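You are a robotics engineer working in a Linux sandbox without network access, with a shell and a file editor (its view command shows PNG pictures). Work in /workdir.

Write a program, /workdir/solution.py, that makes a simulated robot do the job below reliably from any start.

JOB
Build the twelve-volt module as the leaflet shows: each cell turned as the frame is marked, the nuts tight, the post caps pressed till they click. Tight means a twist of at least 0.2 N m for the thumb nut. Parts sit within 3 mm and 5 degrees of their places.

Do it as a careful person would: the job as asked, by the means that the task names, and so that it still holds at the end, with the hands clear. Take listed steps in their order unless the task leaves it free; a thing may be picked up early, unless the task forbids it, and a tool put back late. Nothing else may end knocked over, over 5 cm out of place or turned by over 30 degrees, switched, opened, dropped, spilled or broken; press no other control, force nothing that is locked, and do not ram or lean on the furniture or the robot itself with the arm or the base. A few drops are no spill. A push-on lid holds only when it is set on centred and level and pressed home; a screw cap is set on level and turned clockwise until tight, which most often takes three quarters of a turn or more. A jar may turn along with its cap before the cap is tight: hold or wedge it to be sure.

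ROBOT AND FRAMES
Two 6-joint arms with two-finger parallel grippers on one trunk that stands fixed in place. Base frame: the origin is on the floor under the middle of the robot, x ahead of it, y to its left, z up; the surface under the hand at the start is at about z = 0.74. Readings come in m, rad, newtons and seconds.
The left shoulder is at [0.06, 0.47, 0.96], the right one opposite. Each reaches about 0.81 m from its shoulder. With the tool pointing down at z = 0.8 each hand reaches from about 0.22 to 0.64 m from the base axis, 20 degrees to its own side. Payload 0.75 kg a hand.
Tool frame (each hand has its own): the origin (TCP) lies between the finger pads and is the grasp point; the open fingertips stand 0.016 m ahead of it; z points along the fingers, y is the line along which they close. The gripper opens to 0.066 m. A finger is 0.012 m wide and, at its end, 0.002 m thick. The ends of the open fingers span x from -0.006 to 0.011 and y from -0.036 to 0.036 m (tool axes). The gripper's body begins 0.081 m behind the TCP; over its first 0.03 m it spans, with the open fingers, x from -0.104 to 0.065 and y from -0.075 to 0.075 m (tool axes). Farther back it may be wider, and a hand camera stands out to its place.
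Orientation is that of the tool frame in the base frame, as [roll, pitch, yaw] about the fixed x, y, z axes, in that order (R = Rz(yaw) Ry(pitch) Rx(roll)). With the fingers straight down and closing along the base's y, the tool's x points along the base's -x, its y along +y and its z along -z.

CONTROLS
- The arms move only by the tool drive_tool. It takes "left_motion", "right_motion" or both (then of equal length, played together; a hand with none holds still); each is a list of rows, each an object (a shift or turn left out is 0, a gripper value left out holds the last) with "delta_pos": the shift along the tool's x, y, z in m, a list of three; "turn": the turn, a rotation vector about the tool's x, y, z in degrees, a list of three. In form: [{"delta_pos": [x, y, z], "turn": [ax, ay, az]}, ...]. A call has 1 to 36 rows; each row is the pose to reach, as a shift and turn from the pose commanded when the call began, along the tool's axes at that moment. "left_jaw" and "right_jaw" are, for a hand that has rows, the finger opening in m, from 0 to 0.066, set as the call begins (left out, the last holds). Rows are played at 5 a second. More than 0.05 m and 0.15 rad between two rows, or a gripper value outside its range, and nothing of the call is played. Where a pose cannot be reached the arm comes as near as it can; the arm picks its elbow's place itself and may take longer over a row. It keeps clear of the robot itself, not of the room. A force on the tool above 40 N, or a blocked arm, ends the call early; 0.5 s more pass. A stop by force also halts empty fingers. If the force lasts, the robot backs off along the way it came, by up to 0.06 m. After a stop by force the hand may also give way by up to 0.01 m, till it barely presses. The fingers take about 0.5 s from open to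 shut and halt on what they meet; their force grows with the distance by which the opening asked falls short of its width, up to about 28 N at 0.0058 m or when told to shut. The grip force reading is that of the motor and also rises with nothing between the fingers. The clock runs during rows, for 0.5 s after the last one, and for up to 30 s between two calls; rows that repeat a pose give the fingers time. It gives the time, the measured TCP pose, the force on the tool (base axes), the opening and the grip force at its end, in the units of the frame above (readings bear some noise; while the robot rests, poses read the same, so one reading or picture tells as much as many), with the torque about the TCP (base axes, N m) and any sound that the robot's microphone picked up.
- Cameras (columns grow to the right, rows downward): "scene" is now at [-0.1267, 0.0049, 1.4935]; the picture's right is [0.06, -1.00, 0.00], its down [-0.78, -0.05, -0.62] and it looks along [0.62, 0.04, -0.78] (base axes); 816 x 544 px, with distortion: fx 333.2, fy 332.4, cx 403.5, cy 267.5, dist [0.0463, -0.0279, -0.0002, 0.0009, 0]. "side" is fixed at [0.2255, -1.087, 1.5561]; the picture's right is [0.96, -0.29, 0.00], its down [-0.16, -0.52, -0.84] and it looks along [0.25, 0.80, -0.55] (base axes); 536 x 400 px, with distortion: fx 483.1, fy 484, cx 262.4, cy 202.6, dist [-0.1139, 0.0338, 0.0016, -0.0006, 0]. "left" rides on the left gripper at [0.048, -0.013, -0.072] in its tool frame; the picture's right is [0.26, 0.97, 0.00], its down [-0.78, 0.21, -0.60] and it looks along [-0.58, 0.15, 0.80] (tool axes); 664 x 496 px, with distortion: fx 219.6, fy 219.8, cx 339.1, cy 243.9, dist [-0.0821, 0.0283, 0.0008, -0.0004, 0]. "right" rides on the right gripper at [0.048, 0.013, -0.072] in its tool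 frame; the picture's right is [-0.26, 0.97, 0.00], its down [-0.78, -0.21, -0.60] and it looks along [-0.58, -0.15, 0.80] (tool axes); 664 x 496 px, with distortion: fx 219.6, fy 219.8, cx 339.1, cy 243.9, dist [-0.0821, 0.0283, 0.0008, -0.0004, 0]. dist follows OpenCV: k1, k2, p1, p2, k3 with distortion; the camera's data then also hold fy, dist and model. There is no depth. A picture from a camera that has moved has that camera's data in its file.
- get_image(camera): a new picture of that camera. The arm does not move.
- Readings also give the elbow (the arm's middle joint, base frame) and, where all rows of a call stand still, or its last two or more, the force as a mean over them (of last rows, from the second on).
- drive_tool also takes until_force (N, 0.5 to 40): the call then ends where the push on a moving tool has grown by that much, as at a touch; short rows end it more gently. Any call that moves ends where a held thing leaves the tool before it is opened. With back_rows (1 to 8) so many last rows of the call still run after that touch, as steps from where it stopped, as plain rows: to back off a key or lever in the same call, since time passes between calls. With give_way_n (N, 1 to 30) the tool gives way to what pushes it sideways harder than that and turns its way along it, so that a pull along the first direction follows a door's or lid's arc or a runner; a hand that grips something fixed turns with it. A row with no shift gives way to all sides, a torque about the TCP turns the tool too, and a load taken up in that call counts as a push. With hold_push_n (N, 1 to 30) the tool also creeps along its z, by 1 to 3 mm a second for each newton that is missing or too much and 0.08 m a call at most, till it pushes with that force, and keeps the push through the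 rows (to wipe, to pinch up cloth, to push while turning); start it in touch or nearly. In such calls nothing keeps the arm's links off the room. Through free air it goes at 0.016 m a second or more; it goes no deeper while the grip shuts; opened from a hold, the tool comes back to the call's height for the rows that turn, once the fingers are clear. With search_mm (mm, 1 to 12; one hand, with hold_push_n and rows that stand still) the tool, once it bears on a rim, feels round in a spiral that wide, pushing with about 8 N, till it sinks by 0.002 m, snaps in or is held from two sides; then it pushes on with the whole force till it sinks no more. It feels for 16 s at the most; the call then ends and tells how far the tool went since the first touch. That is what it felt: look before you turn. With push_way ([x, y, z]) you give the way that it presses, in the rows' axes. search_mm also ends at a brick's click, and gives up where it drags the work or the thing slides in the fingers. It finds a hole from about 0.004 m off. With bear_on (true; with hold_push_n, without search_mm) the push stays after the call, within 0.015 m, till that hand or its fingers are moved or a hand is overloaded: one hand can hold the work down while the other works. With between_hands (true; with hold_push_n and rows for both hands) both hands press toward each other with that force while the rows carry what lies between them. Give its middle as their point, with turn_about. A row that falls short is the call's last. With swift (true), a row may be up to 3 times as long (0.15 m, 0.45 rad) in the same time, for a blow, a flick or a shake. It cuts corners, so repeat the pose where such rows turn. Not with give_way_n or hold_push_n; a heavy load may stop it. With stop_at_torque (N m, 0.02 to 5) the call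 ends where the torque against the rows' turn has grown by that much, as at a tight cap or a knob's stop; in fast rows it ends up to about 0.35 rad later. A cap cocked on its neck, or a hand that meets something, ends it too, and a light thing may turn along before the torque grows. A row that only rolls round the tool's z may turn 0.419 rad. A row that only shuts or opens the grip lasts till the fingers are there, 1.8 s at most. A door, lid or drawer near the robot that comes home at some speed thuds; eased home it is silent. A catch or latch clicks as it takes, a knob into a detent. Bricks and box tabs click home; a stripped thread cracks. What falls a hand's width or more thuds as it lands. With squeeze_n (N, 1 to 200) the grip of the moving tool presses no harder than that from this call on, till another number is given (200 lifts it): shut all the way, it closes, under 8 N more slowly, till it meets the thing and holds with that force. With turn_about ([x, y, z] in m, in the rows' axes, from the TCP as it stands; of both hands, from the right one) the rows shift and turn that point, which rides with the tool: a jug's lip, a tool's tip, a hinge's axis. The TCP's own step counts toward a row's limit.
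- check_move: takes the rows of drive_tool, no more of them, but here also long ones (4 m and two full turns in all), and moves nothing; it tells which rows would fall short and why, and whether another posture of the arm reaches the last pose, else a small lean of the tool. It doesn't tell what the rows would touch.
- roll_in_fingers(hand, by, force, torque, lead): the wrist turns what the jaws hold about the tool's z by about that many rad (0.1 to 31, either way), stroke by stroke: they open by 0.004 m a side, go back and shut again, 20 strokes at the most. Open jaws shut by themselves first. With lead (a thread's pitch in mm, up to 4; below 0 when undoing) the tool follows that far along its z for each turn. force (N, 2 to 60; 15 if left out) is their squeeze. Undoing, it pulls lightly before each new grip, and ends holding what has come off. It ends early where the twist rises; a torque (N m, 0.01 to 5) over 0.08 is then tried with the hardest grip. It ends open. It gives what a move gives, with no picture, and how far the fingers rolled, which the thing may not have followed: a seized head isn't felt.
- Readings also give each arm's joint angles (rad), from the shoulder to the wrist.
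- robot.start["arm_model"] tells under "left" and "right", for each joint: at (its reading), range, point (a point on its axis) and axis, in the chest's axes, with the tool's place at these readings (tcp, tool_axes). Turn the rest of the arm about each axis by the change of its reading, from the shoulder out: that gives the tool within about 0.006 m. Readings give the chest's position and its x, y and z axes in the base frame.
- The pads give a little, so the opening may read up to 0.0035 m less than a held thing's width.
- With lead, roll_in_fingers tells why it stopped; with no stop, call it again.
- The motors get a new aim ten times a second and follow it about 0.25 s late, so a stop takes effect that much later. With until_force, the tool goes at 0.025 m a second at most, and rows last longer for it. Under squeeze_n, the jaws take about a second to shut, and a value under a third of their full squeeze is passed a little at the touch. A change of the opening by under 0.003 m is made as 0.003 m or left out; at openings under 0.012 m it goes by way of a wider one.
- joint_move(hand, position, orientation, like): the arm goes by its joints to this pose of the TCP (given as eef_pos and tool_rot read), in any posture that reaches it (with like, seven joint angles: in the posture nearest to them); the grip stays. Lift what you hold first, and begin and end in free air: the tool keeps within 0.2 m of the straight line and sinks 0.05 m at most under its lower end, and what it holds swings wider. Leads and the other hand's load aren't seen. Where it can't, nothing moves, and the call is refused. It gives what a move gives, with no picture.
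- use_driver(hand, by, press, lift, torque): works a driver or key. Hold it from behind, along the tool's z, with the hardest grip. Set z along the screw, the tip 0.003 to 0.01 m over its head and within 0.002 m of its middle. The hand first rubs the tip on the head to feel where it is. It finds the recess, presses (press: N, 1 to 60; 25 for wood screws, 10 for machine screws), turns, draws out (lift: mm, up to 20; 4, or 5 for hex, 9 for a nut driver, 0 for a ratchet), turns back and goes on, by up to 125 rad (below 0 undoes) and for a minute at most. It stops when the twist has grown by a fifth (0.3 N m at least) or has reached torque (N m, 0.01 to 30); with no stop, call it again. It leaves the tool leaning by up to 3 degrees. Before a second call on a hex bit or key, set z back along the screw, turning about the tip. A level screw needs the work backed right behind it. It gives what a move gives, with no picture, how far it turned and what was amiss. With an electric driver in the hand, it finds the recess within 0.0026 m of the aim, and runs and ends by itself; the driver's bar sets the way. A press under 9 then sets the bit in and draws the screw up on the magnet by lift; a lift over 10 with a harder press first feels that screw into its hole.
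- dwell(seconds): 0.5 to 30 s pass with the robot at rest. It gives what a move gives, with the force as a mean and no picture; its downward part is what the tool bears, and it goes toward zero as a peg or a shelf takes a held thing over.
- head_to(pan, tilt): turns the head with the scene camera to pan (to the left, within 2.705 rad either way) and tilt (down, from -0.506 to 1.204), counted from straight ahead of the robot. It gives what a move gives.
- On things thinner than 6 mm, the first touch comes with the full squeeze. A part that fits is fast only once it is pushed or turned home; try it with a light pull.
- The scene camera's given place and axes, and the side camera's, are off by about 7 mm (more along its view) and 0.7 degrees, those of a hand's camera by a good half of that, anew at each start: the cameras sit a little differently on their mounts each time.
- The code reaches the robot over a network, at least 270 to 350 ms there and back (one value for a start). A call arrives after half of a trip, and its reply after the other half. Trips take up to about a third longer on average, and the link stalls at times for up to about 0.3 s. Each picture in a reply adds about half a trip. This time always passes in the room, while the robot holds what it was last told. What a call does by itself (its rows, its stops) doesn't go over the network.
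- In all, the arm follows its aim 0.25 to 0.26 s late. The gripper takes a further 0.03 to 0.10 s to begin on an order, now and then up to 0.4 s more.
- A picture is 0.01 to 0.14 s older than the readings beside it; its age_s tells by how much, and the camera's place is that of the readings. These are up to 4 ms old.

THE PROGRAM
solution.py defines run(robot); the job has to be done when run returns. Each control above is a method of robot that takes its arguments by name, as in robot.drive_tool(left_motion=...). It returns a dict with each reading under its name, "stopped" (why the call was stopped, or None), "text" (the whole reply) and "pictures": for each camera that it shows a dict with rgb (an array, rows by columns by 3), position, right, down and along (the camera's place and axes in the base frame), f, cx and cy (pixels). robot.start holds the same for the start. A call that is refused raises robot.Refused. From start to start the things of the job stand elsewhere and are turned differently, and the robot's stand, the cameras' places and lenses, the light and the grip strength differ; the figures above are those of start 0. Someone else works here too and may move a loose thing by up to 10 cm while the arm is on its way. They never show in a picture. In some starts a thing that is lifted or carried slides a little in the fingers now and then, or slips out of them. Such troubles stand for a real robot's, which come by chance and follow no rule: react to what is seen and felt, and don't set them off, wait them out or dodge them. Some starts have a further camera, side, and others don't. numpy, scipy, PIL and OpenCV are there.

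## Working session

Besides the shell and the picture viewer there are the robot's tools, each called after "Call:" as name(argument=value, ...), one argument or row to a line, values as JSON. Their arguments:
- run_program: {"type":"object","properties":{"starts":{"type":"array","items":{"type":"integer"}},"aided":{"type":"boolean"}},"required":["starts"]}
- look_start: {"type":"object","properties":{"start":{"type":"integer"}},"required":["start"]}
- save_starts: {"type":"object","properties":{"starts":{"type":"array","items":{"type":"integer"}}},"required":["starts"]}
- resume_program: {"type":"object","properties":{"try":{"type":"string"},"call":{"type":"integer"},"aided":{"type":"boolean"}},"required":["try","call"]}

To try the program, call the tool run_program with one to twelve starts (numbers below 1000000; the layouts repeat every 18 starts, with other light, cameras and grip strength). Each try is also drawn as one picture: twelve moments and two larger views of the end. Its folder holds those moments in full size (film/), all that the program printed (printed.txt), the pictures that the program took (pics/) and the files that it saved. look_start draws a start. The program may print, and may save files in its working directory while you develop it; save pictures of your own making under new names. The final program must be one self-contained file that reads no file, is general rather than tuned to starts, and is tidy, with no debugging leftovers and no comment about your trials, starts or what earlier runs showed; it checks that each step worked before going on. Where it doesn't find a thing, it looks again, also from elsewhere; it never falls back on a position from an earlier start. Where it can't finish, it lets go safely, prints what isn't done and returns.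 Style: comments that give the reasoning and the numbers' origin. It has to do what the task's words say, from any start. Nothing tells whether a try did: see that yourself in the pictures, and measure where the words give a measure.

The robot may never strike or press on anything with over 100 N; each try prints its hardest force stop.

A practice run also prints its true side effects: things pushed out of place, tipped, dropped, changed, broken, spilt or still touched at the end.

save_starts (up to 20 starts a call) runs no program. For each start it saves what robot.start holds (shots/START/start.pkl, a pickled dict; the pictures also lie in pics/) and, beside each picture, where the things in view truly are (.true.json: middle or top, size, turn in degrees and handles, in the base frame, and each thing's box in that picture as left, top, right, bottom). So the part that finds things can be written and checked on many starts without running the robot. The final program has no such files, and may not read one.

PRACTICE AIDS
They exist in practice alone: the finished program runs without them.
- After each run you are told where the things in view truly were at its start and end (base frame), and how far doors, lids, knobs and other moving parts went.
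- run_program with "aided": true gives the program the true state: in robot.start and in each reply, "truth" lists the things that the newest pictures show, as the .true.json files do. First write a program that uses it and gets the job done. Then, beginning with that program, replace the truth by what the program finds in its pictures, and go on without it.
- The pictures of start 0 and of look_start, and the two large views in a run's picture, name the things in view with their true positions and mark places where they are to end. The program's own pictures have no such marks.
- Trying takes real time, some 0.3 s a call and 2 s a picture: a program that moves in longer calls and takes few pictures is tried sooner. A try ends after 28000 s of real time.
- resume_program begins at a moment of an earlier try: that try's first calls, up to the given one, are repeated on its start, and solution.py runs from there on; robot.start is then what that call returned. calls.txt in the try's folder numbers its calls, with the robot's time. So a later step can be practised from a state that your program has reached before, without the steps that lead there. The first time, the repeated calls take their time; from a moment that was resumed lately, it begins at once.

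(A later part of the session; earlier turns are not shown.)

```bash
cd /workdir; wc -l src/*; cat src/g_handling.py
```

```text
   105 src/a_geometry.py
   366 src/b_shapes.py
   208 src/c_view.py
   113 src/d_search.py
   279 src/e_arm.py
   320 src/f_bench.py
   435 src/g_handling.py
   419 src/h_job.py
  2245 total
# ------------------------------------------------------------------ taking and carrying

# Points on the hand, for keeping it clear of things. The body's box is the task's; the camera
# is taken as a cube of 24 mm round its place on either hand, and the wrist as 90 mm thick.
FINGER_POINTS = np.concatenate([edge_points(corners, spacing * MM) for corners, spacing in zip(FINGER, (5, 12, 12))])
FINGER_POINTS = FINGER_POINTS[np.unique(np.round(FINGER_POINTS / (2 * MM)), axis=0, return_index=True)[1]]
BODY_POINTS = MM * np.concatenate([
    edge_points(np.array(list(itertools.product((-104, 65), (-75, 75), (-81, -150))), float), 15),
    edge_points(np.array(list(itertools.product((-45, 45), (-45, 45), (-170, -245))), float), 30),
    list(itertools.product(np.linspace(-104, 65, 10), np.linspace(-75, 75, 9), [-81])),
    list(itertools.product((36, 48, 60), (-25, -8, 8, 25), (-60, -72)))])
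PAD = np.array([1.0, 0, 12]) * MM       # where the pads bear: the fingers toe in, so near the tips
WIDE = 0.066
LIFTING_REACH = 0.545       # from the shoulder; its motor stalls under a cell at about 0.6 m
NOTHING = np.zeros((0, 3))
HANDOVER = np.array([0.33, -0.02, TABLE])   # both hands reach this from above
STORE = np.array([0.26, 0.55, TABLE])       # the near left corner: things are packed from there


def hand_points(width):
    finger = FINGER_POINTS + [0, width / 2, 0]
    return np.concatenate([finger, finger * [1, -1, 1], BODY_POINTS])


# Where the pads may bear on a thing (mm), the tool's yaws there, the width (mm) and a cost. For
# fallen things also: by how much the hand pitches before it sets the thing down again, and by
# how much it is spun round the thing's z. Angles are in degrees.
Grip = collections.namedtuple('Grip', 'point yaws width cost turn spin', defaults=(0, 0, 0))
ROUND, ALONG_X, ALONG_Y = range(0, 360, 15), (90, -90), (0, 180)
UNTURNED = 250              # the cost of carrying a fallen thing as it lies, to be turned later


def round_grips(kind, height, width):
    point = (0, 0, height)
    return {(kind, UPRIGHT): [Grip(point, ROUND, width)],
            (kind, SIDE): [Grip(point, [0], width, 0, 90), Grip(point, [180], width, 0, -90),
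                           Grip(point, ALONG_Y, width, UNTURNED)],
            (kind, BACK): [Grip(point, ROUND, width, 0, 90), Grip(point, ROUND, width, UNTURNED)]}


GRIPS = {
    # By its middle divider, or else by its front wall.
    ('frame', UPRIGHT): [Grip((7.45, 0, 30), [0], 11.4)]
    + [Grip((-45.5, y, 36), ALONG_X, 4, 60 + abs(y)) for y in (-64, -18, 18, 64)],
    ('link', UPRIGHT): [Grip((0, 0, 7), ALONG_X, 19), Grip((0, 0, 8), ALONG_Y, 16, 15)],
    ('link', SIDE): [Grip((0, 0, 8), [0], 16, 0, 90), Grip((0, 0, 8), [180], 16, 0, -90),
                     Grip((0, 0, 8), ALONG_Y, 16, UNTURNED), Grip((0, 0, 6.6), ALONG_X, 13.2, UNTURNED)],
    # End over end, until it leans so far past the vertical that it drops the right way up.
    ('link', BACK): [Grip((0, 23, 0.75), [90], 18, 0, 110), Grip((0, -23, 0.75), [-90], 18, 0, 110),
                     Grip((0, 0, 6), ALONG_X, 19, UNTURNED)],
    **round_grips('nut', 13, 24), **round_grips('red cap', 15, 22), **round_grips('black cap', 15, 22),
    # 15 mm deep at most, as the finger has to fit the 12 mm gap to its neighbour in the frame.
    **{(kind, UPRIGHT): [Grip((x, 0, 71), ALONG_Y, 34, 2 * abs(x)) for x in (0, -12, 12, -24, 24)] for kind in CELLS},
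    # Toppled, it is too wide for the jaws but for its terminals. A 5.5 mm stud turns between
    # the pads more easily than a 14 mm post.
    **{(kind, tilt): [Grip((x, 0, 94), ALONG_X, 10, abs(spin) + 80 * kind.startswith(colour), 0, spin)
                      for colour, x in (('red', 32), ('black', -32)) for spin in (0, 20, -20, 40, -40)]
       for kind in CELLS for tilt in TOPPLED},
}


class Grasp:
    """The tool's pose on a thing, the thing's width there, and the opening to come in with."""

    def __init__(self, local, width, cost, tilt, then):
        """tilt: the one in which the thing is taken; then: the one in which it is set down."""
        self.local, self.width, self.cost, self.tilt, self.then = local, width, cost, tilt, then
        self.opening = width + 16 * MM

    def sweep(self, tilt):
        """Points, on the thing's axes, that the open hand passes on its way in or out."""
        rest, points = pose(tipped(tilt)), hand_points(self.opening)
        return np.concatenate([apply(inv(rest) @ backed(rest @ self.local, d), points) for d in (0, 0.02, 0.04, 0.06)])

    def approach(self):
        return self.sweep(self.tilt)


@functools.lru_cache(maxsize=None)
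def grasps_of(kind, tilt):
    """All ways to take this kind of thing: from above, or pitched about the closing line."""
    shape, grasps = SHAPES[kind], []
    for point, yaws, width, cost, turn, spin in GRIPS[kind, tilt]:
        for yaw, pitch in itertools.product(yaws, [0] + list(range(-60, 0, 10)) + list(range(10, 66, 5))):
            R = rot_z(spin * DEG) @ tipped(tilt).T @ rot_z(yaw * DEG) @ rot_y(-pitch * DEG) @ DOWN
            T = pose(R, np.array(point) * MM - R @ PAD)
            then = tuple(rotvec(tipped(tilt) @ rot(-turn * DEG * R[:, 1])) / DEG) if turn else tilt
            rests = [shape.laid(tilt), shape.laid(then)]
            for rest in rests:
                # The tips stay 3 mm over the mat, or over a link's tabs.
                tabs = kind == 'link' and width == 16 and rest[2, 2] > 0.9
                lowest = apply(rest @ T, FINGER[0])[:, 2].min() - 1.6 * MM * tabs
                T = shifted(T, rest[2, :3] * max(0, 3 * MM - lowest))
            # Pitched backwards, the body's long side hangs low and the camera sees little.
            grasp = Grasp(T, width * MM, cost + abs(pitch) + 40 * (pitch < 0), tilt, then)
            if (all(apply(rest @ T, BODY_POINTS)[:, 2].min() > 0.012 for rest in rests)
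                    and shape.gap(grasp.approach, 3 * MM) == 3 * MM):
                grasps.append(grasp)
    return grasps


def from_above(grasp):
    """Whether a grasp is the plain upright one, with which a part can be fitted."""
    return grasp.cost == 0 and grasp.tilt == UPRIGHT


def turning(grasp):
    return grasp.then != grasp.tilt


def lifts(arm, kind, place, spare=0.0):
    """Whether the arm can lift this kind of thing there."""
    return kind not in CELLS or norm((place - arm.shoulder)[:2]) < LIFTING_REACH - spare


def bother(things):
    """The cost of clearing these things away, counted as millimetres of way."""
    return sum(300 if thing.kind in CELLS else 150 for thing in things)


def backed(T, distance):
    """T drawn back half along the fingers and half upwards."""
    way = [0, 0, 1] - T[:3, 2]
    return shifted(T, distance * way / norm(way))


def raised(T, height):
    return shifted(T, [0, 0, height])


class Handling(Bench):
    """Moves that keep clear of what is known to stand on the bench."""

    def in_way(self, points, margin, *but):
        """The things that come nearer than margin to these points."""
        low, high = points.min(0) - margin, points.max(0) + margin
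        return [thing for thing in self.things(*but)
                if norm(thing.place - np.clip(thing.place, low, high)) < thing.shape.radius
                and thing.gap(points, margin) < margin]

    def travel(self, arm, goal, **options):
        """Up, across and down, at the least height at which hand and load pass over everything."""
        if arm.adrift:
            arm.move(raised(arm.tool, 0.04), pace=0.02)
            arm.regain_track()
        start, points = arm.tool, hand_points(max(arm.width, options.get('jaw', 0)))
        if arm.held:
            points = np.r_[points, apply(arm.held.local, arm.held.shape.cage)]
        for height in np.arange(min(start[2, 3], goal[2, 3]), 1.1, 0.015):
            ends = [raised(T, max(0, height - T[2, 3])) for T in (start, goal)]
            way = (apply(T, points) for T in ends[:1] + arm.line(*ends, 0.015))
            if all(p[:, 2].min() > TABLE + 0.02 and not self.in_way(p, 0.02) for p in way):
                break
        corners = [end for end, T in zip(ends, (start, goal)) if end[2, 3] > T[2, 3] + 2 * MM]
        arm.move(*corners, goal, **options)

    def stand_aside(self, arm):
        """Out of the other arm's way."""
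        side = np.sign(arm.shoulder[1])
        if side * arm.tool[1, 3] < 0.3:
            self.travel(arm, hand_pose((0.32, 0.34 * side, 0.94), -0.4 * side))

    def park(self):
        """Both arms out of the head's view of the bench."""
        for arm in self.arms:
            goal = hand_pose((0.25, 0.55 * np.sign(arm.shoulder[1]), 1.05))
            if norm(goal[:3, 3] - arm.tool[:3, 3]) > 0.03:
                if arm.tool[2, 3] < 0.98:
                    arm.move(raised(arm.tool, 1.0 - arm.tool[2, 3]))
                arm.jump(goal)

    def look_for(self, kind):
        """Looks over the bench with the hands' cameras, unless a loose thing of this kind is known."""
        for x, y in itertools.product((0.33, 0.48), (0.15, -0.15, 0.42, -0.42)):
            if self.stock(kind):
                return
            arm = self.right if y < 0 else self.left
            self.stand_aside(arm.partner)
            self.travel(arm, arm.leant_into_reach(hand_pose((x, y, 0.96))), jaw=WIDE)
            # Farther from the middle of its view, the leaflet's drawings pass for parts.
            view, middle, radius = arm.look(), np.array([x + 0.08, y, TABLE]), 0.2
            # From the head, one kind of cell may have been taken for another.
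            for cell in [thing for thing in self.loose if thing.kind in CELLS and norm(thing.place - middle) < radius]:
                score, seen = rate(view, 'cell', cell.level, 'mat')
                if score > 0.4:
                    cell.T, cell.kind = seen.T, kind_of_cell(view, seen.T)
            self.take_stock(view, kind, middle, radius)
            say('NOTE looked for', kind, {kind: len(self.stock(kind)) for kind in KIT if self.stock(kind)})  # DEV
        if not self.stock(kind):
            self.ghosts = []
            raise Setback(f'no {kind} is to be seen')

    def grasp_options(self, arm, kind, T, spare=6 * MM):
        """(cost, grasp) for all grasps that the arm reaches on a thing at T, the best first."""
        rated = []
        for grasp in grasps_of(kind, Thing(kind, T).tilt):
            tool = T @ grasp.local
            if arm.reaches(tool, spare):
                q = arm.readings_for(tool)
                rated.append((grasp.cost + 3 * abs(q[5]) + 5 * abs(q[3])
                              + 1e3 * max(0, norm(arm.wrist(tool)) - 0.58), grasp))
        return sorted(rated, key=lambda pair: pair[0])

    def plan_grasp(self, arm, thing, usable=lambda grasp: True, spare=6 * MM, T=None):
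        """The best grasp with room for the open hand (were the thing at T), or None."""
        T = thing.level if T is None else T
        for _, grasp in self.grasp_options(arm, thing.kind, T, spare):
            if usable(grasp) and not self.in_way(apply(T, grasp.approach), 5 * MM, thing, self.tray):
                return grasp
        return None

    def takeable(self, thing, T, spare=6 * MM):
        """The grasp with which the left hand could lift the thing upright at T, or None."""
        if lifts(self.left, thing.kind, T[:3, 3], spare):
            return self.plan_grasp(self.left, thing, from_above, spare, T)
        return None

    def grip(self, arm, thing, grasp, fine=False):
        """Looks, comes down on the thing and shuts the jaws on it."""
        find = self.find_frame if thing is self.frame else functools.partial(self.find, thing=thing)
        self.stand_aside(arm.partner)
        self.travel(arm, backed(thing.T @ grasp.local, 0.07), jaw=grasp.opening)
        for back, tolerance in ((0.035, 0.03), (0, 6 * MM)):
            change = find(arm, arm.look())
            if change > tolerance or not arm.reaches(thing.T @ grasp.local):
                raise Moved(f'the {thing.kind} stands elsewhere')
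            arm.move(backed(thing.T @ grasp.local, back), pace=0.02,
                     within=None if back else (1.2 if fine else 2.5) * MM)
        say('   at grasp', thing.kind, difference(arm.tool, thing.T @ grasp.local) * [1e3, 1e3, 1e3, 57, 57, 57])  # DEV
        reply = arm.jaws(0)
        say('   shut', arm.width, reply[arm.name + '_gripper_force'])  # DEV
        # The pads give, so the opening reads about 1 mm short.
        if abs(arm.width - grasp.width + MM) > (6.8 if grasp.tilt in TOPPLED else 3.5) * MM:
            self.let_go(arm, grasp.opening)
            raise Setback(f'the jaws missed the {thing.kind}')

    def take(self, arm, thing, grasp, fine=False):
        self.grip(arm, thing, grasp, fine)
        # The jaws centre it and line it up; along the pads it sits where it stood.
        thing.local = inv(grasp.local)
        thing.local[[0, 2], 3] = apply(inv(arm.tool), thing.place)[[0, 2]]
        self.loose.remove(thing)
        arm.held, arm.grasp, arm.gripped = thing, grasp, thing.local

    def let_go(self, arm, opening, back=0.04):
        arm.held = None
        arm.jaws(opening)
        arm.move(backed(arm.tool, back), pace=0.02)
        arm.regain_track()

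    def places_for(self, thing, wish, margin):
        """Places on the mat where the left hand could lift the thing, the nearest to wish first."""
        places = np.array(list(itertools.product(np.arange(0.28, 0.6, 0.02), np.arange(-0.1, 0.72, 0.02), [TABLE])))
        half = (thing.shape.high - thing.shape.low)[:2].min() / 2
        places = places[(norm(places - self.left.shoulder) < 0.62) & (depth_in(self.area, places) > half + margin)]
        return [place for place in places[np.argsort(norm(places - wish))]
                if lifts(self.left, thing.kind, place, 0.018)]

    def handy(self, thing, T):
        """Whether the left hand could take the thing at T for fitting, or for turning if it lies."""
        if Thing(thing.kind, T).tilt == UPRIGHT:
            return self.takeable(thing, T, 0.018)
        return self.plan_grasp(self.left, thing, turning, 0.018, T)

    def free_spot(self, arm, thing, grasp, keep_clear):
        """A handy pose on the mat in which the arm can set the thing down, or None."""
        wish = HANDOVER if arm is self.right else STORE
        departure, lifted = grasp.sweep(grasp.then), raised(thing.T @ grasp.local, 0.06)
        for place in self.places_for(thing, wish, 0.018):
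            # The left hand keeps the spot free where the right one hands things over.
            if (arm is self.left and norm(place - HANDOVER) < 0.14) or self.in_way(place[None], 0.04, thing):
                continue
            # Cells pack closest when they stand square.
            poses = [thing.shape.laid(grasp.then, place, yaw * DEG) for yaw in range(0, 360, 90 if thing.kind in CELLS else 15)]
            poses = [T for T in poses if arm.reaches(T @ grasp.local, 0.012) and lifts(arm, thing.kind, place)]
            for T in sorted(poses, key=lambda T: np.abs(arm.readings_for(T @ grasp.local)[[3, 5]]).sum()):
                cage = apply(T, thing.shape.cage)
                if (depth_in(self.area, cage).min() < 0.018 or self.in_way(cage, 0.03, thing)
                        or arm is self.left and Thing(thing.kind, T).gap(keep_clear, 0.03) < 0.03
                        or self.in_way(apply(T, departure), 0.012, thing)):
                    continue
                # So great a turn may lead through the wrist's dead point or over a joint's stop.
                if (all(map(arm.reaches, arm.line(lifted, raised(T @ grasp.local, 0.06), 0.05))) if turning(grasp)
                        else self.handy(thing, T)):
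                    return T
        return None

    def set_down(self, arm, spot):
        self.travel(arm, raised(spot @ inv(arm.held.local), 0.022))
        self.find_held(arm, arm.look())
        # 2 mm beyond the mat, which the soft joints turn into a newton or so.
        arm.follow([raised(spot @ inv(arm.held.local), -2 * MM)], pace=0.012)
        say('   set down', arm.held.kind, difference(arm.tool @ arm.held.local, spot) * [1e3, 1e3, 1e3, 57, 57, 57])  # DEV
        self.leave(arm)

    def leave(self, arm):
        """Lets go of a thing that stands on the mat."""
        thing = arm.held
        thing.T, thing.floor = arm.tool @ thing.local, 'mat'
        thing.T = thing.flush
        self.loose.append(thing)
        arm.held = None
        if thing.kind in CELLS:
            # Without the cell's weight the same command would hold the hand a centimetre higher.
            arm.relax()
        self.let_go(arm, arm.grasp.opening)

    def carry(self, arm, thing, grasp, spot):
        say('carry', thing.kind, arm.name, grasp.cost, thing.place * 1e3, '->', spot[:3, 3] * 1e3)  # DEV
        self.take(arm, thing, grasp)
        self.set_down(arm, spot)
        if turning(grasp):
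            self.park()
            self.survey()

    def swing_up(self, arm, thing, grasp, way):
        """Stands a toppled cell up by a terminal, which turns between the pads."""
        say('swing', thing.kind, arm.name, grasp.cost, thing.place * 1e3, '->', way[-1][:3, 3] * 1e3)  # DEV
        self.grip(arm, thing, grasp)
        # The close look has placed it better than the plan had it.
        better = (thing.T @ grasp.local - way[0])[:3, 3]
        # Pressed down a little at the end, its foot comes flat against the pads' friction.
        reply = arm.follow([shifted(T, better) for T in way[1:] + [raised(way[-1], -5 * MM)]], pace=0.012)
        say('   swung', reply['left_force'], arm.width, difference(arm.tool, shifted(way[-1], better)) * [1e3, 1e3, 1e3, 57, 57, 57])  # DEV
        arm.relax()
        self.let_go(arm, grasp.opening)
        self.park()
        self.survey()

    def draw(self, arm, thing, grasp, way):
        """Draws a cell along the mat, with about half of its weight on the hand."""
        say('draw', thing.kind, arm.name, grasp.cost, thing.place * 1e3, '->', way[-1][:3, 3] * 1e3)  # DEV
        self.take(arm, thing, grasp)
        sink = (way[0] @ grasp.local)[2, 3] - arm.tool[2, 3] + 5 * MM
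        arm.follow([raised(T @ grasp.local, -sink) for T in way[1:]])
        say('   drawn', difference(arm.tool @ thing.local, way[-1]) * [1e3, 1e3, 1e3, 57, 57, 57])  # DEV
        self.leave(arm)

    # A move is (cost, points that it sweeps, a function that plans the rest and returns the
    # action or None). Costs count like the grasps': degrees of pitch, and millimetres of way.

    def carrying_moves(self, thing, keep_clear):
        def plan(arm, grasp):
            spot = self.free_spot(arm, thing, grasp, keep_clear)
            return None if spot is None else functools.partial(self.carry, arm, thing, grasp, spot)

        options = [(cost + 100 * (arm is self.right), arm, grasp) for arm in self.arms
                   for cost, grasp in self.grasp_options(arm, thing.kind, thing.level)
                   if lifts(arm, thing.kind, thing.place, 6 * MM)]
        for cost, arm, grasp in sorted(options, key=lambda option: option[0]):
            yield cost, apply(thing.level, grasp.approach), functools.partial(plan, arm, grasp)

    def swinging_moves(self, thing, keep_clear):
        """The cell turns up about its lowest edge. While it is still low, it can be pulled along."""
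        start, side, shares = thing.level, np.sign(thing.T[2, 1]), np.linspace(0, 1, 10)
        edge, forward = np.array([0, -side * 16, 1]) * MM, np.cross(start[:3, 0], [0, 0, side])
        arc = [start @ pose(rot([-side * share * tilt_of(start), 0, 0]), edge) @ pose(p=-edge) for share in shares]
        options = [(cost + abs(pitch) + 1e3 * abs(pull), arm, grasp, pitch, pull) for arm in self.arms
                   for cost, grasp in self.grasp_options(arm, thing.kind, start)[:30]
                   for pitch in (0, 20, -20, 40, -40) for pull in (0, 0.03, 0.06, -0.04)]
        for cost, arm, grasp, pitch, pull in sorted(options, key=lambda option: option[0]):
            poses = [shifted(T, min(1, 3 * share) * pull * forward) for share, T in zip(shares, arc)]
            slip = pitch * DEG - lean_of(grasp.local) @ grasp.local[:3, 1]
            way = [T @ grasp.local @ pose(rot_y(share * slip), PAD) @ pose(p=-PAD) for share, T in zip(shares, poses)]
            if all(arm.reaches(T, 6 * MM) for T in way[::-1]):
                swept = [apply(start, grasp.approach)] + [apply(T, thing.shape.cage) for T in poses[3::2]]
                swept += [apply(T, hand_points(grasp.opening)) for T in way[1::2]]
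                yield cost, np.concatenate(swept), lambda plan=(arm, thing, grasp, way): functools.partial(self.swing_up, *plan)

    def drawing_ways(self, thing, keep_clear):
        """(cost, poses, swept points) of ways into lifting reach: straight, or sideways first."""
        # The cell's foot, widened by the 7 mm that it strays from the line.
        foot = thing.shape.cage[thing.shape.cage[:, 2] < MM]
        foot = foot + 7 * MM * np.sign(foot) * [1, 1, 0]
        for place, turn in itertools.product(self.places_for(thing, thing.place, 0.05)[:80],
                                             np.array([0, 20, -20, 40, -40]) * DEG):
            for via in ([], [(thing.place[0], place[1], TABLE)]):
                points = polyline([np.r_[thing.place[:2], TABLE]] + via + [place], 0.02)
                way = [upright(*p, yaw) for p, yaw in zip(points, yaw_of(thing.T) + np.linspace(0, turn, len(points)))]
                swept = np.concatenate([apply(T, foot) for T in way[1:]])
                blocking = self.in_way(swept, 5 * MM, thing)
                if all(other in self.loose for other in blocking):
                    cost = 1e3 * norm(np.diff(points, axis=0)).sum() + abs(turn) / DEG
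                    cost += 100 * (Thing(thing.kind, way[-1]).gap(keep_clear, 0.012) < 0.012)
                    yield cost + bother(blocking), cost, way, swept

    def drawing_moves(self, thing, keep_clear):
        arm = self.left
        options = [grasp for _, grasp in self.grasp_options(arm, thing.kind, thing.level)[:16]]
        for _, cost, way, swept in sorted(self.drawing_ways(thing, keep_clear), key=lambda found: found[0]):
            # At the end of the way the hand has to take it anew, from above.
            regrasps = [grasp for grasp in grasps_of(thing.kind, UPRIGHT) if from_above(grasp) and arm.reaches(way[-1] @ grasp.local, 0.018)]
            fitting = (grasp for grasp in options if all(arm.reaches(T @ grasp.local, 6 * MM) for T in way[::-2]))
            for grasp in itertools.islice(fitting, 3 if regrasps else 0):
                hand = [apply(T, grasp.approach) for T in (way[0], way[-1])] + [apply(way[-1], regrasps[0].approach)]
                hand += [apply(T @ grasp.local, hand_points(grasp.opening)) for T in way[1:-1]]
                yield (cost + grasp.cost, np.concatenate([swept] + hand),
                       lambda grasp=grasp, way=way: functools.partial(self.draw, arm, thing, grasp, way))

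    def next_move(self, thing, keep_clear=NOTHING, waiting=()):
        """The next action towards having the thing takeable and clear of these points, or None.

        If other loose things are in the way, it is a move of one of them.
        """
        heavy = not any(lifts(arm, thing.kind, thing.place, 6 * MM) for arm in self.arms)
        moves = self.swinging_moves if thing.tilt in TOPPLED else self.drawing_moves if heavy else self.carrying_moves
        rated = []
        for cost, swept, plan in moves(thing, keep_clear):
            blocking = self.in_way(swept, 5 * MM, thing, self.tray)
            if all(other in self.loose and other not in waiting for other in blocking):
                rated.append((cost + bother(blocking), swept, plan, blocking))
                # The moves come with the cheap ones first, so the later ones are seldom better.
                if sum(not move[3] for move in rated) == 12 or len(rated) == 100:
                    break
        tried = []
        for _, swept, plan, blocking in sorted(rated, key=lambda move: move[0]):
            if not blocking:
                action = plan()
            elif blocking[0] not in tried and len(waiting) < 3:
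                tried.append(blocking[0])
                action = self.next_move(blocking[0], np.r_[keep_clear, swept], waiting + (thing,))
            else:
                continue
            if action:
                return action
        return None

    def bring_near(self, thing, keep_clear=NOTHING):
        action = self.next_move(thing, keep_clear)
        if not action:
            raise Setback(f'neither hand gets at the {thing.kind}')
        action()
```

```bash
cd /workdir; cat src/h_job.py
```

```text
# ------------------------------------------------------------------ the job

# The parts' places on the frame, in the leaflet's order. The marked strip reads + - + - from
# the left, and each cell has that terminal towards it, so the posts end up at the front corners.
SLOTS = (1.5 * PITCH, 0.5 * PITCH, -0.5 * PITCH, -1.5 * PITCH)
NEAR, FAR = SLOT_X - STUD_X, SLOT_X + STUD_X
LINKS = ((FAR, PITCH), (NEAR, 0), (FAR, -PITCH))
TAB = 1.5 * MM
STEPS = (
    [(kind, upright(SLOT_X, y, FLOOR, yaw)) for kind, y, yaw in
     zip(('red-post cell', 'cell', 'cell', 'black-post cell'), SLOTS, (np.pi, 0, np.pi, 0))]
    + [('link', upright(x, y, FLOOR + PAD_TOP)) for x, y in LINKS]
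    + [('nut', upright(x, y + side * PITCH / 2, FLOOR + PAD_TOP + TAB)) for x, y in LINKS for side in (1, -1)]
    + [('red cap', upright(NEAR, SLOTS[0], FLOOR + PAD_TOP)), ('black cap', upright(NEAR, SLOTS[3], FLOOR + PAD_TOP))])
# How far above its seat a part first meets what guides it: the slot's rim, a stud or a post.
ENTRY = {**dict.fromkeys(CELLS, WALL_TOP - FLOOR), 'link': STUD_TOP - PAD_TOP, 'nut': STUD_TOP - PAD_TOP - TAB,
         **dict.fromkeys(('red cap', 'black cap'), POST_TOP - PAD_TOP)}
THREAD = 7 * MM             # a nut slips down its stud to this height; seven turns remain
ROUND_NUT = 0.037           # the jaws' opening that clears a nut's knob by 6 mm a side
FINGERTIP = np.array([3.4, 0, 16.4]) * MM   # the middle of the shut fingers' end


class Job(Handling):
    """The leaflet's steps, each with its check."""

    done = 0

    def prepare(self):
        """Finds the things, and lets each hand learn its own errors on the frame."""
        self.park()
        self.robot.head_to(pan=0.0, tilt=0.87)
        self.survey()
        if not self.frame:
            raise Setback('the frame is not to be seen')
        for arm in self.arms:
            side = np.sign(arm.shoulder[1])
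            # Leant back a little, the camera has plain mat behind the fingertips.
            arm.jump(hand_pose((0.36, 0.3 * side, 0.95), lean=(0, 10 * DEG, 0)))
            arm.calibrate_camera()
            # Views from three sides and slants tell the six joints' offsets apart.
            for ahead, aside, height, yaw, slant in ((-0.1, 0.08, 0.17, -35, 20), (-0.03, 0.1, 0.16, -85, 15),
                                                     (-0.13, 0.02, 0.14, 15, 25)):
                place = self.frame.place + [ahead, side * aside, height]
                place -= (place - arm.shoulder) * [1, 1, 0] * max(0, 1 - 0.68 / norm((place - arm.shoulder)[:2]))
                lean = rot_z(side * yaw * DEG) @ [0, -slant * DEG, 0]
                self.travel(arm, arm.leant_into_reach(hand_pose(place, side * yaw * DEG, lean)), jaw=WIDE)
                self.find_frame(arm, arm.look())
            self.stand_aside(arm)
        say('offsets', self.left.offsets * 1e3, self.right.offsets * 1e3, np.sqrt(np.diag(self.belief)) * 1e3)  # DEV
        self.park()
        self.calibrate_head()
        self.survey()

    # ---- the frame

    def workable(self, T, spare):
        """Whether the left hand can stand upright over every terminal of a frame at T."""
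        return all(self.left.reaches(hand_pose(apply(T, (x, y, 0.155)), -1.0), spare)
                   and lifts(self.left, 'cell', apply(T, (SLOT_X, y, 0)), spare)
                   for x in (NEAR, FAR) for y in SLOTS[::3])

    def plan_slide(self, direct):
        """A way for the frame to a workable place, and the loose things that stand in it."""
        start, plans = upright(*self.frame.place[:2], TABLE, yaw_of(self.frame.T)), []
        box = self.frame.shape
        corners = np.array(list(itertools.product(*zip(box.low, box.high))))
        others = self.things(self.frame, *self.fitted)
        cages = [apply(inv(start), apply(thing.T, thing.shape.cage))[:, :2] for thing in others]

        def gaps(places):
            moves = (places - start[:3, 3]) @ start[:3, :2]
            return np.array([np.maximum(box.low[:2] - (cage - moves[:, None]), cage - moves[:, None] - box.high[:2]).max(2).min()
                             for cage in cages])

        wanted = np.minimum(0.02, gaps(start[None, :3, 3]) - 3 * MM)
        for x, y in itertools.product(np.arange(0.33, 0.46, 0.015), np.arange(0.16, 0.3, 0.01)):
            goal = pose(start[:3, :3], (x, y, TABLE))
            # Its right side has to leave the strip free that both hands reach.
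            outline = apply(goal, corners)
            if not self.workable(goal, 0.018) or outline[:, 1].min() < 0.04 or depth_in(self.area, outline).min() < 0.012:
                continue
            for via in [[(x, start[1, 3], TABLE)]] + [[]] * direct:
                stops = np.array([start[:3, 3]] + via + [goal[:3, 3]])
                way = polyline(stops, 0.015)
                blocking = [thing for thing, tight in zip(others, gaps(way) < wanted) if tight]
                if self.tray not in blocking:
                    cost = norm(np.diff(stops, axis=0)).sum() + sum(0.3 if thing.kind in CELLS else 0.1 for thing in blocking)
                    plans.append((cost + 0.5 * abs(x - 0.38), [pose(start[:3, :3], p) for p in way], blocking))
        if not plans:
            raise Setback('there is no way to slide the frame within reach')
        return min(plans, key=lambda plan: plan[0])[1:]

    def slide_frame(self):
        """Draws the frame to where the left hand reaches all of it; as it stands, no hand does."""
        for _ in range(24):
            if self.workable(self.frame.T, 6 * MM) and self.frame.place[1] > 0.1:
                return
            grasps = [self.plan_grasp(arm, self.frame) for arm in self.arms]
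            # If the right hand has to begin, the frame comes towards the robot first.
            way, blocking = self.plan_slide(direct=grasps[0] is not None)
            # Caps would be left between the frame and the handover, and the first cell behind the frame.
            blocking = [thing for thing in self.loose if 'cap' in thing.kind and thing.place[1] < 0.1] + blocking
            blocking += [cell for cell in self.stock(STEPS[0][0]) if not lifts(self.left, cell.kind, cell.place, 6 * MM)]
            say('slide', self.frame.place * 1e3, '->', way[-1][:3, 3] * 1e3, len(way), [t.kind for t in blocking])  # DEV
            if blocking:
                self.bring_near(blocking[0], np.concatenate([apply(T, self.frame.shape.cage) for T in way]))
                continue
            options = [(arm, grasp, list(itertools.takewhile(lambda T: arm.reaches(T @ grasp.local, 0.006), way)))
                       for arm, grasp in zip(self.arms, grasps) if grasp]
            # Taken off its middle, the frame turns as it slides: so only far enough for a better hold.
            options = [(arm, grasp, part[:5] if grasp.width < 0.01 else part) for arm, grasp, part in options]
            if not options:
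                raise Setback('neither hand gets at the frame')
            self.drag(*max(options, key=lambda option: len(option[2]) - option[1].cost / 100))
        raise Setback('the frame does not come within reach')

    def drag(self, arm, grasp, way):
        say('drag', arm.name, grasp.cost, way[-1][:3, 3] * 1e3)  # DEV
        self.grip(arm, self.frame, grasp)
        goals = [T @ grasp.local for T in way[2::2] + way[-1:]]
        stopped = arm.follow(goals, pace=0.012)['stopped']
        # The soft joints trail by some centimetres under the 15 to 20 N that it takes. The
        # second pull starts from the strained arm, so it needs less than that on top.
        beyond = shifted(goals[-1], (goals[-1] - arm.tool)[:3, 3] * [0.6, 0.6, 0])
        say('   lag', difference(goals[-1], arm.tool) * [1e3, 1e3, 1e3, 57, 57, 57], arm.width)  # DEV
        if not stopped and arm.reaches(beyond):
            arm.follow([beyond], pace=0.012)
        arm.relax()
        say('   lag', difference(goals[-1], arm.tool) * [1e3, 1e3, 1e3, 57, 57, 57], arm.width)  # DEV
        T = arm.tool @ inv(grasp.local)
        self.set_frame(upright(*T[:2, 3], TABLE, yaw_of(T)))
        self.landmark = None
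        self.let_go(arm, grasp.opening, 0.08)
        self.find_frame(arm, arm.look())

    # ---- the parts

    def fetch(self, kind):
        """Ends with a part of this kind upright in the left hand."""
        for _ in range(12):
            if self.left.held:
                return
            self.look_for(kind)
            stock = sorted(self.stock(kind), key=lambda thing: norm(thing.place - self.left.shoulder) + (thing.tilt != UPRIGHT))
            for thing in stock:
                grasp = self.takeable(thing, thing.level)
                if grasp:
                    say('take', kind, thing.place * 1e3)  # DEV
                    return self.take(self.left, thing, grasp, fine=True)
            self.bring_near(stock[0])
        raise Setback(f'the {kind} does not come within reach')

    def over(self, seat, height):
        """The tool's pose that holds the part this high over its seat."""
        thing = self.left.held
        T = self.frame.T @ raised(seat, height)
        # Where the part may be turned, the jaws close along the cells, clear of the links.
        turn = wrap(yaw_of(self.frame.T) - np.pi / 2 - yaw_of(pose((T @ inv(thing.local))[:3, :3] @ DOWN)))
        if thing.shape.period:
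            turn = thing.shape.period * np.round(turn / thing.shape.period)
        return T @ upright(0, 0, 0, turn) @ inv(thing.local)

    def line_up(self, seat):
        """Brings the part over its seat. Both are seen in one picture, so the arm's errors cancel."""
        arm = self.left
        entry = ENTRY[arm.held.kind]
        self.travel(arm, self.over(seat, entry + 0.03))
        for k in range(6):
            view = arm.look()
            if self.find_frame(arm, view) > 0.02:
                raise Moved('the frame stands elsewhere')
            if not self.find_held(arm, view):
                raise Setback(f'the {arm.held.kind} does not show in the hand')
            self.focus(arm, view, seat)
            goal = self.over(seat, entry + 7 * MM)
            miss = difference(arm.tool @ arm.held.local, goal @ arm.held.local)
            say('   line up', miss * [1e3, 1e3, 1e3, 57, 57, 57])  # DEV
            if k and norm(miss[:2]) < 1.6 * MM and norm(miss[3:]) < 1.2 * DEG:
                return
            arm.move(goal, pace=0.015)

    def on_seat(self, seat):
        """The held part's pose, counted from its seat."""
        return inv(self.frame.T @ seat) @ self.left.tool @ self.left.held.local

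    def lower(self, seat):
        """Lowers the part into or onto what guides it, and on until it bears."""
        arm, kind = self.left, self.left.held.kind
        entry, rest = ENTRY[kind], THREAD * (kind == 'nut')
        # No more than 7 mm past the rim at first: blocked there, the arm presses with some 10 N.
        reply = arm.follow([self.over(seat, entry - 7 * MM)], pace=0.007)
        say('   in', self.on_seat(seat)[2, 3] * 1e3, reply['left_force'], arm.width)  # DEV
        if self.on_seat(seat)[2, 3] > entry - 3.3 * MM and not reply['stopped']:
            arm.send([arm.aim] * 2, hold_push_n=8, search_mm=6)
            say('   searched', self.on_seat(seat)[2, 3] * 1e3)  # DEV
        if self.on_seat(seat)[2, 3] < entry - 3.3 * MM and kind != 'nut':
            # A cap is only set on here; it is pressed home later, slowly and from above.
            reply = arm.follow([raised(arm.tool, -self.on_seat(seat)[2, 3] - 4 * MM * ('cap' not in kind))], pace=0.008)
            say('   down', self.on_seat(seat)[2, 3] * 1e3, reply['left_force'], arm.width)  # DEV
        # One that has slipped out may well have dropped into place: the inspection tells.
        if arm.holding:
            # It may have slid or tipped in the fingers instead of going down.
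            self.find_held(arm, arm.look())
            T = self.on_seat(seat)
            say('   seated', kind, T[:3, 3] * 1e3, tilt_of(T) / DEG)  # DEV
            if T[2, 3] > rest + min(5 * MM, 0.6 * (entry - rest)) or tilt_of(T) > 7 * DEG:
                raise Moved(f'the {kind} does not go down on its seat')

    def count_as_fitted(self, seat):
        """Books the left hand's part as on its seat, until an inspection finds otherwise."""
        thing, self.left.held = self.left.held, None
        thing.local, thing.T, self.landmark = seat, self.frame.T @ seat, None
        self.fitted.append(thing)

    def fit(self, kind, seat):
        """Sets a part on its seat and lets go of it."""
        arm = self.left
        if not self.workable(self.frame.T, 0):
            self.put_away(arm)
        if not arm.held:
            self.slide_frame()
        self.fetch(kind)
        self.line_up(seat)
        checkpoint(self, 'lined')  # DEV
        arm.clicked = False
        self.lower(seat)
        self.count_as_fitted(seat)
        if arm.adrift or kind in CELLS:
            arm.relax()
        self.let_go(arm, arm.grasp.width + 5.5 * MM)

    def inspect(self, thing, highest):
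        """Checks from up to three sides that the part is in place, at most this high over its seat."""
        arm, seen = self.left, False
        for yaw in np.array([-90, -45, -125]) * DEG:
            station = self.frame.T @ hand_pose(thing.local[:3, 3] + [0, 0, thing.shape.high[2] + 0.045], yaw)
            if yaw != -90 * DEG or norm((station - arm.tool)[:3, 3]) > 0.04:
                self.travel(arm, arm.leant_into_reach(station), jaw=0.05)
            view = arm.look()
            self.find_frame(arm, view)
            T = self.find_fitted(arm, view, thing)
            if T is not None:
                off, seen = difference(T, thing.T), True
                # The task's limits: 3 mm and 5 degrees.
                if off[2] < highest and norm(off[:2]) < 3 * MM and norm(off[3:]) < 5 * DEG:
                    return
        if not seen:
            self.fitted.remove(thing)
        raise Setback(f'the {thing.kind} is not in its place')

    # ---- nuts and caps

    def round_nut(self, nut, roll, tips):
        """The tool's pose with this roll, and with the fingertips this high over the nut's seat."""
        square = nut.T @ hand_pose((0, 0, tips + FINGERTIP[2]), -np.pi / 2)
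        # The nut comes 2 mm nearer to the pads' middle than the TCP is, or it rolls out under torque.
        return square @ upright(0, 0, 0, roll - self.left.readings_for(square)[5]) @ upright(-2 * MM, 0, 0)

    def regrip(self, nut, roll, tips):
        """Opens, turns back to this roll, and sets the fingertips this high round the nut."""
        arm, goal = self.left, self.round_nut(nut, roll, tips)
        if arm.adrift:
            arm.relax()
        if arm.roll(roll, jaw=ROUND_NUT)['stopped']:
            raise Setback('the open fingers met something beside the nut')
        arm.regain_track()
        say('   regrip', (arm.tool - goal)[:3, 3] * 1e3)  # DEV
        for _ in range(4):
            if norm((goal - arm.tool)[:3, 3]) < 1.8 * MM:
                return
            arm.move(goal, within=1.5 * MM, pace=0.01)
            arm.relax()
        if norm((goal - arm.tool)[:3, 3]) > 2.5 * MM:
            raise Setback('the hand does not settle round the nut')

    def twist(self, nut, roll, **options):
        """Turns the nut until the wrist has this roll; returns the torque, and whether that ended it."""
        arm = self.left
        before = arm.angles[5]
        reply = arm.roll(roll, **options)
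        say('   turn', arm.angles[5], reply['left_moment'][2], arm.width, reply['left_gripper_force'])  # DEV
        if not 0.021 < arm.width < 0.026 or 'torque' not in (reply['stopped'] or 'torque'):
            raise Setback('the fingers lost the nut')
        nut.turned += arm.angles[5] - before
        return reply['left_moment'][2], bool(reply['stopped'])

    def tighten(self, nut):
        """Runs a nut down stroke by stroke, and twists it until the wrist's torque shows it tight."""
        arm = self.left
        middle = arm.readings_for(nut.T @ hand_pose((0, 0, 0.03), -np.pi / 2))[5]
        self.travel(arm, self.round_nut(nut, middle, 0.032), jaw=ROUND_NUT)
        # The torque reading holds the joint's own friction, some 0.06 N m; free strokes show it.
        roll, running = middle, [0.06]
        # For the first four turns the knob stands so high that the fingertips can pass over the
        # link's sleeve, 12.5 mm above the seat. A light grip, some 12 N, does for these.
        while nut.turned < 3.2 * 2 * np.pi:
            self.regrip(nut, roll, 15.5 * MM)
            running.append(self.twist(nut, 2.8, jaw=0.0215)[0])
            roll = -2.8
        # From then on they have to stay beside the sleeve: 0.6 rad to either side.
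        for _ in range(44):
            self.regrip(nut, middle - 0.6, 10 * MM)
            torque, stopped = self.twist(nut, middle + 0.6, step=0.25, jaw=0, stop_at_torque=0.2)
            if not stopped:
                running.append(torque)
                continue
            # The 0.2 N m that are asked, and twice the reading's noise on top. Small steps,
            # since the knob's ribs let the torque rise and fall.
            self.regrip(nut, middle - 0.6, 10 * MM)
            arm.jaws(0)
            while arm.aim[5] < middle + 0.3:
                if self.twist(nut, arm.aim[5] + 0.06)[0] - np.median(running) > 0.26:
                    say('   tight', np.median(running), len(running), nut.turned)  # DEV
                    return self.let_go(arm, arm.width + 5.5 * MM)
        raise Setback('the nut does not come tight')

    def press(self, cap):
        """Presses on the cap with shut fingers, harder and harder until it has clicked."""
        arm = self.left
        top = cap.T @ hand_pose((0, 0, cap.shape.high[2]), -np.pi / 2) @ pose(p=-FINGERTIP)
        self.travel(arm, raised(top, 0.014), jaw=0, within=1.5 * MM)
        arm.follow([raised(top, 2 * MM)], pace=0.006)
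        for force in (14, 22, 30):
            reply = arm.send([arm.aim] * 18, hold_push_n=force)
            say('   press', force, reply['left_force'], difference(arm.tool, top)[:3] * 1e3)  # DEV
            if arm.clicked:
                return self.travel(arm, raised(top, 0.035), jaw=0.035)
        # The microphone may have missed the click.
        if not self.withstands_pull(cap):
            raise Setback(f'the {cap.kind} does not click')

    def withstands_pull(self, cap):
        """Pulls at the cap with a squeeze of 2 N, whose friction is under the 5 N that a push fit bears."""
        arm = self.left
        hold = cap.T @ hand_pose((0, 0, 18 * MM + PAD[2]), -np.pi / 2)
        self.travel(arm, raised(hold, 0.02), jaw=0.036)
        arm.move(hold, within=1.5 * MM, pace=0.01)
        arm.drive([arm.aim] * 8, jaw=0, squeeze=2)
        arm.follow([raised(hold, 8 * MM)], pace=0.004, squeeze=2)
        pinched, T = 0.019 < arm.width < 0.025, self.find_fitted(arm, arm.look(), cap)
        arm.follow([hold], pace=0.004, squeeze=2)
        self.let_go(arm, 0.03, 0.03)
        return pinched and T is not None and T[2, 3] - cap.place[2] < 6 * MM

    # ---- all of it

    def step(self, number):
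        """One step of the leaflet, taken up wherever an earlier attempt left it."""
        kind, seat = STEPS[number]
        if len(self.fitted) == number:
            self.fit(kind, seat)
        thing = self.fitted[number]
        fasten = self.tighten if kind == 'nut' else self.press if 'cap' in kind else None
        if fasten:
            self.inspect(thing, THREAD + 4.5 * MM)
            before = thing.place
            fasten(thing)
        self.inspect(thing, 4.5 * MM)
        # A finger that has shoved the whole module feels much like a tight nut.
        if fasten and norm((thing.place - before)[:2]) > 5 * MM:
            raise Moved('the module has shifted under the hand')

    def put_away(self, arm):
        """Stands what the hand holds on the mat: on a handy spot, or else where it came from."""
        if arm.holding:
            spot = self.free_spot(arm, arm.held, arm.grasp, NOTHING)
            self.set_down(arm, arm.held.level if spot is None else spot)
        elif arm is self.left and arm.held and arm.held.kind == STEPS[len(self.fitted)][0]:
            # Lost right over its seat, it may well have dropped into place.
            seat = STEPS[len(self.fitted)][1]
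            if norm(self.on_seat(seat)[:2, 3]) < 0.015:
                self.count_as_fitted(seat)
        arm.held = None

    def withdraw(self):
        """Empties the hands and takes them out of the way."""
        for arm in self.arms:
            self.put_away(arm)
            if arm.tool[2, 3] < 0.92:
                arm.relax()
                self.let_go(arm, arm.width + 5 * MM, 0.05)
        self.park()

    def attempt(self, action, *details):
        """Tries an action until it works, ten times at most, finding all things anew in between."""
        setback = None
        for count in range(10):
            try:
                # What was merely moved has just been seen in its new place.
                if setback and (self.right.held or count % 3 == 0 or not isinstance(setback, Moved)):
                    self.withdraw()
                    self.survey()
                return action(*details)
            except (Setback, self.robot.Refused, np.linalg.LinAlgError) as trouble:
                say('SETBACK', repr(trouble))  # DEV
                checkpoint(self, 'setback')  # DEV
                setback = trouble
        raise Setback(str(setback))

    def build(self):
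        """Does the job, or as much of it as it can, and ends with the hands empty and clear."""
        try:
            if not self.done: self.attempt(self.prepare)  # DEV
            # FINAL self.attempt(self.prepare)
            while self.done < len(STEPS):
                self.attempt(self.step, self.done)
                self.done += 1
                checkpoint(self, 'step')  # DEV
            print('The module is built.')
        except Setback as trouble:
            print(f'Not done, since {trouble}:', ', '.join(kind for kind, _ in STEPS[self.done:]))
        try:
            self.withdraw()
        except (Setback, self.robot.Refused) as trouble:
            print(f'The hands are not clear, since {trouble}.')


def run(robot):
    Job(robot).build()
```

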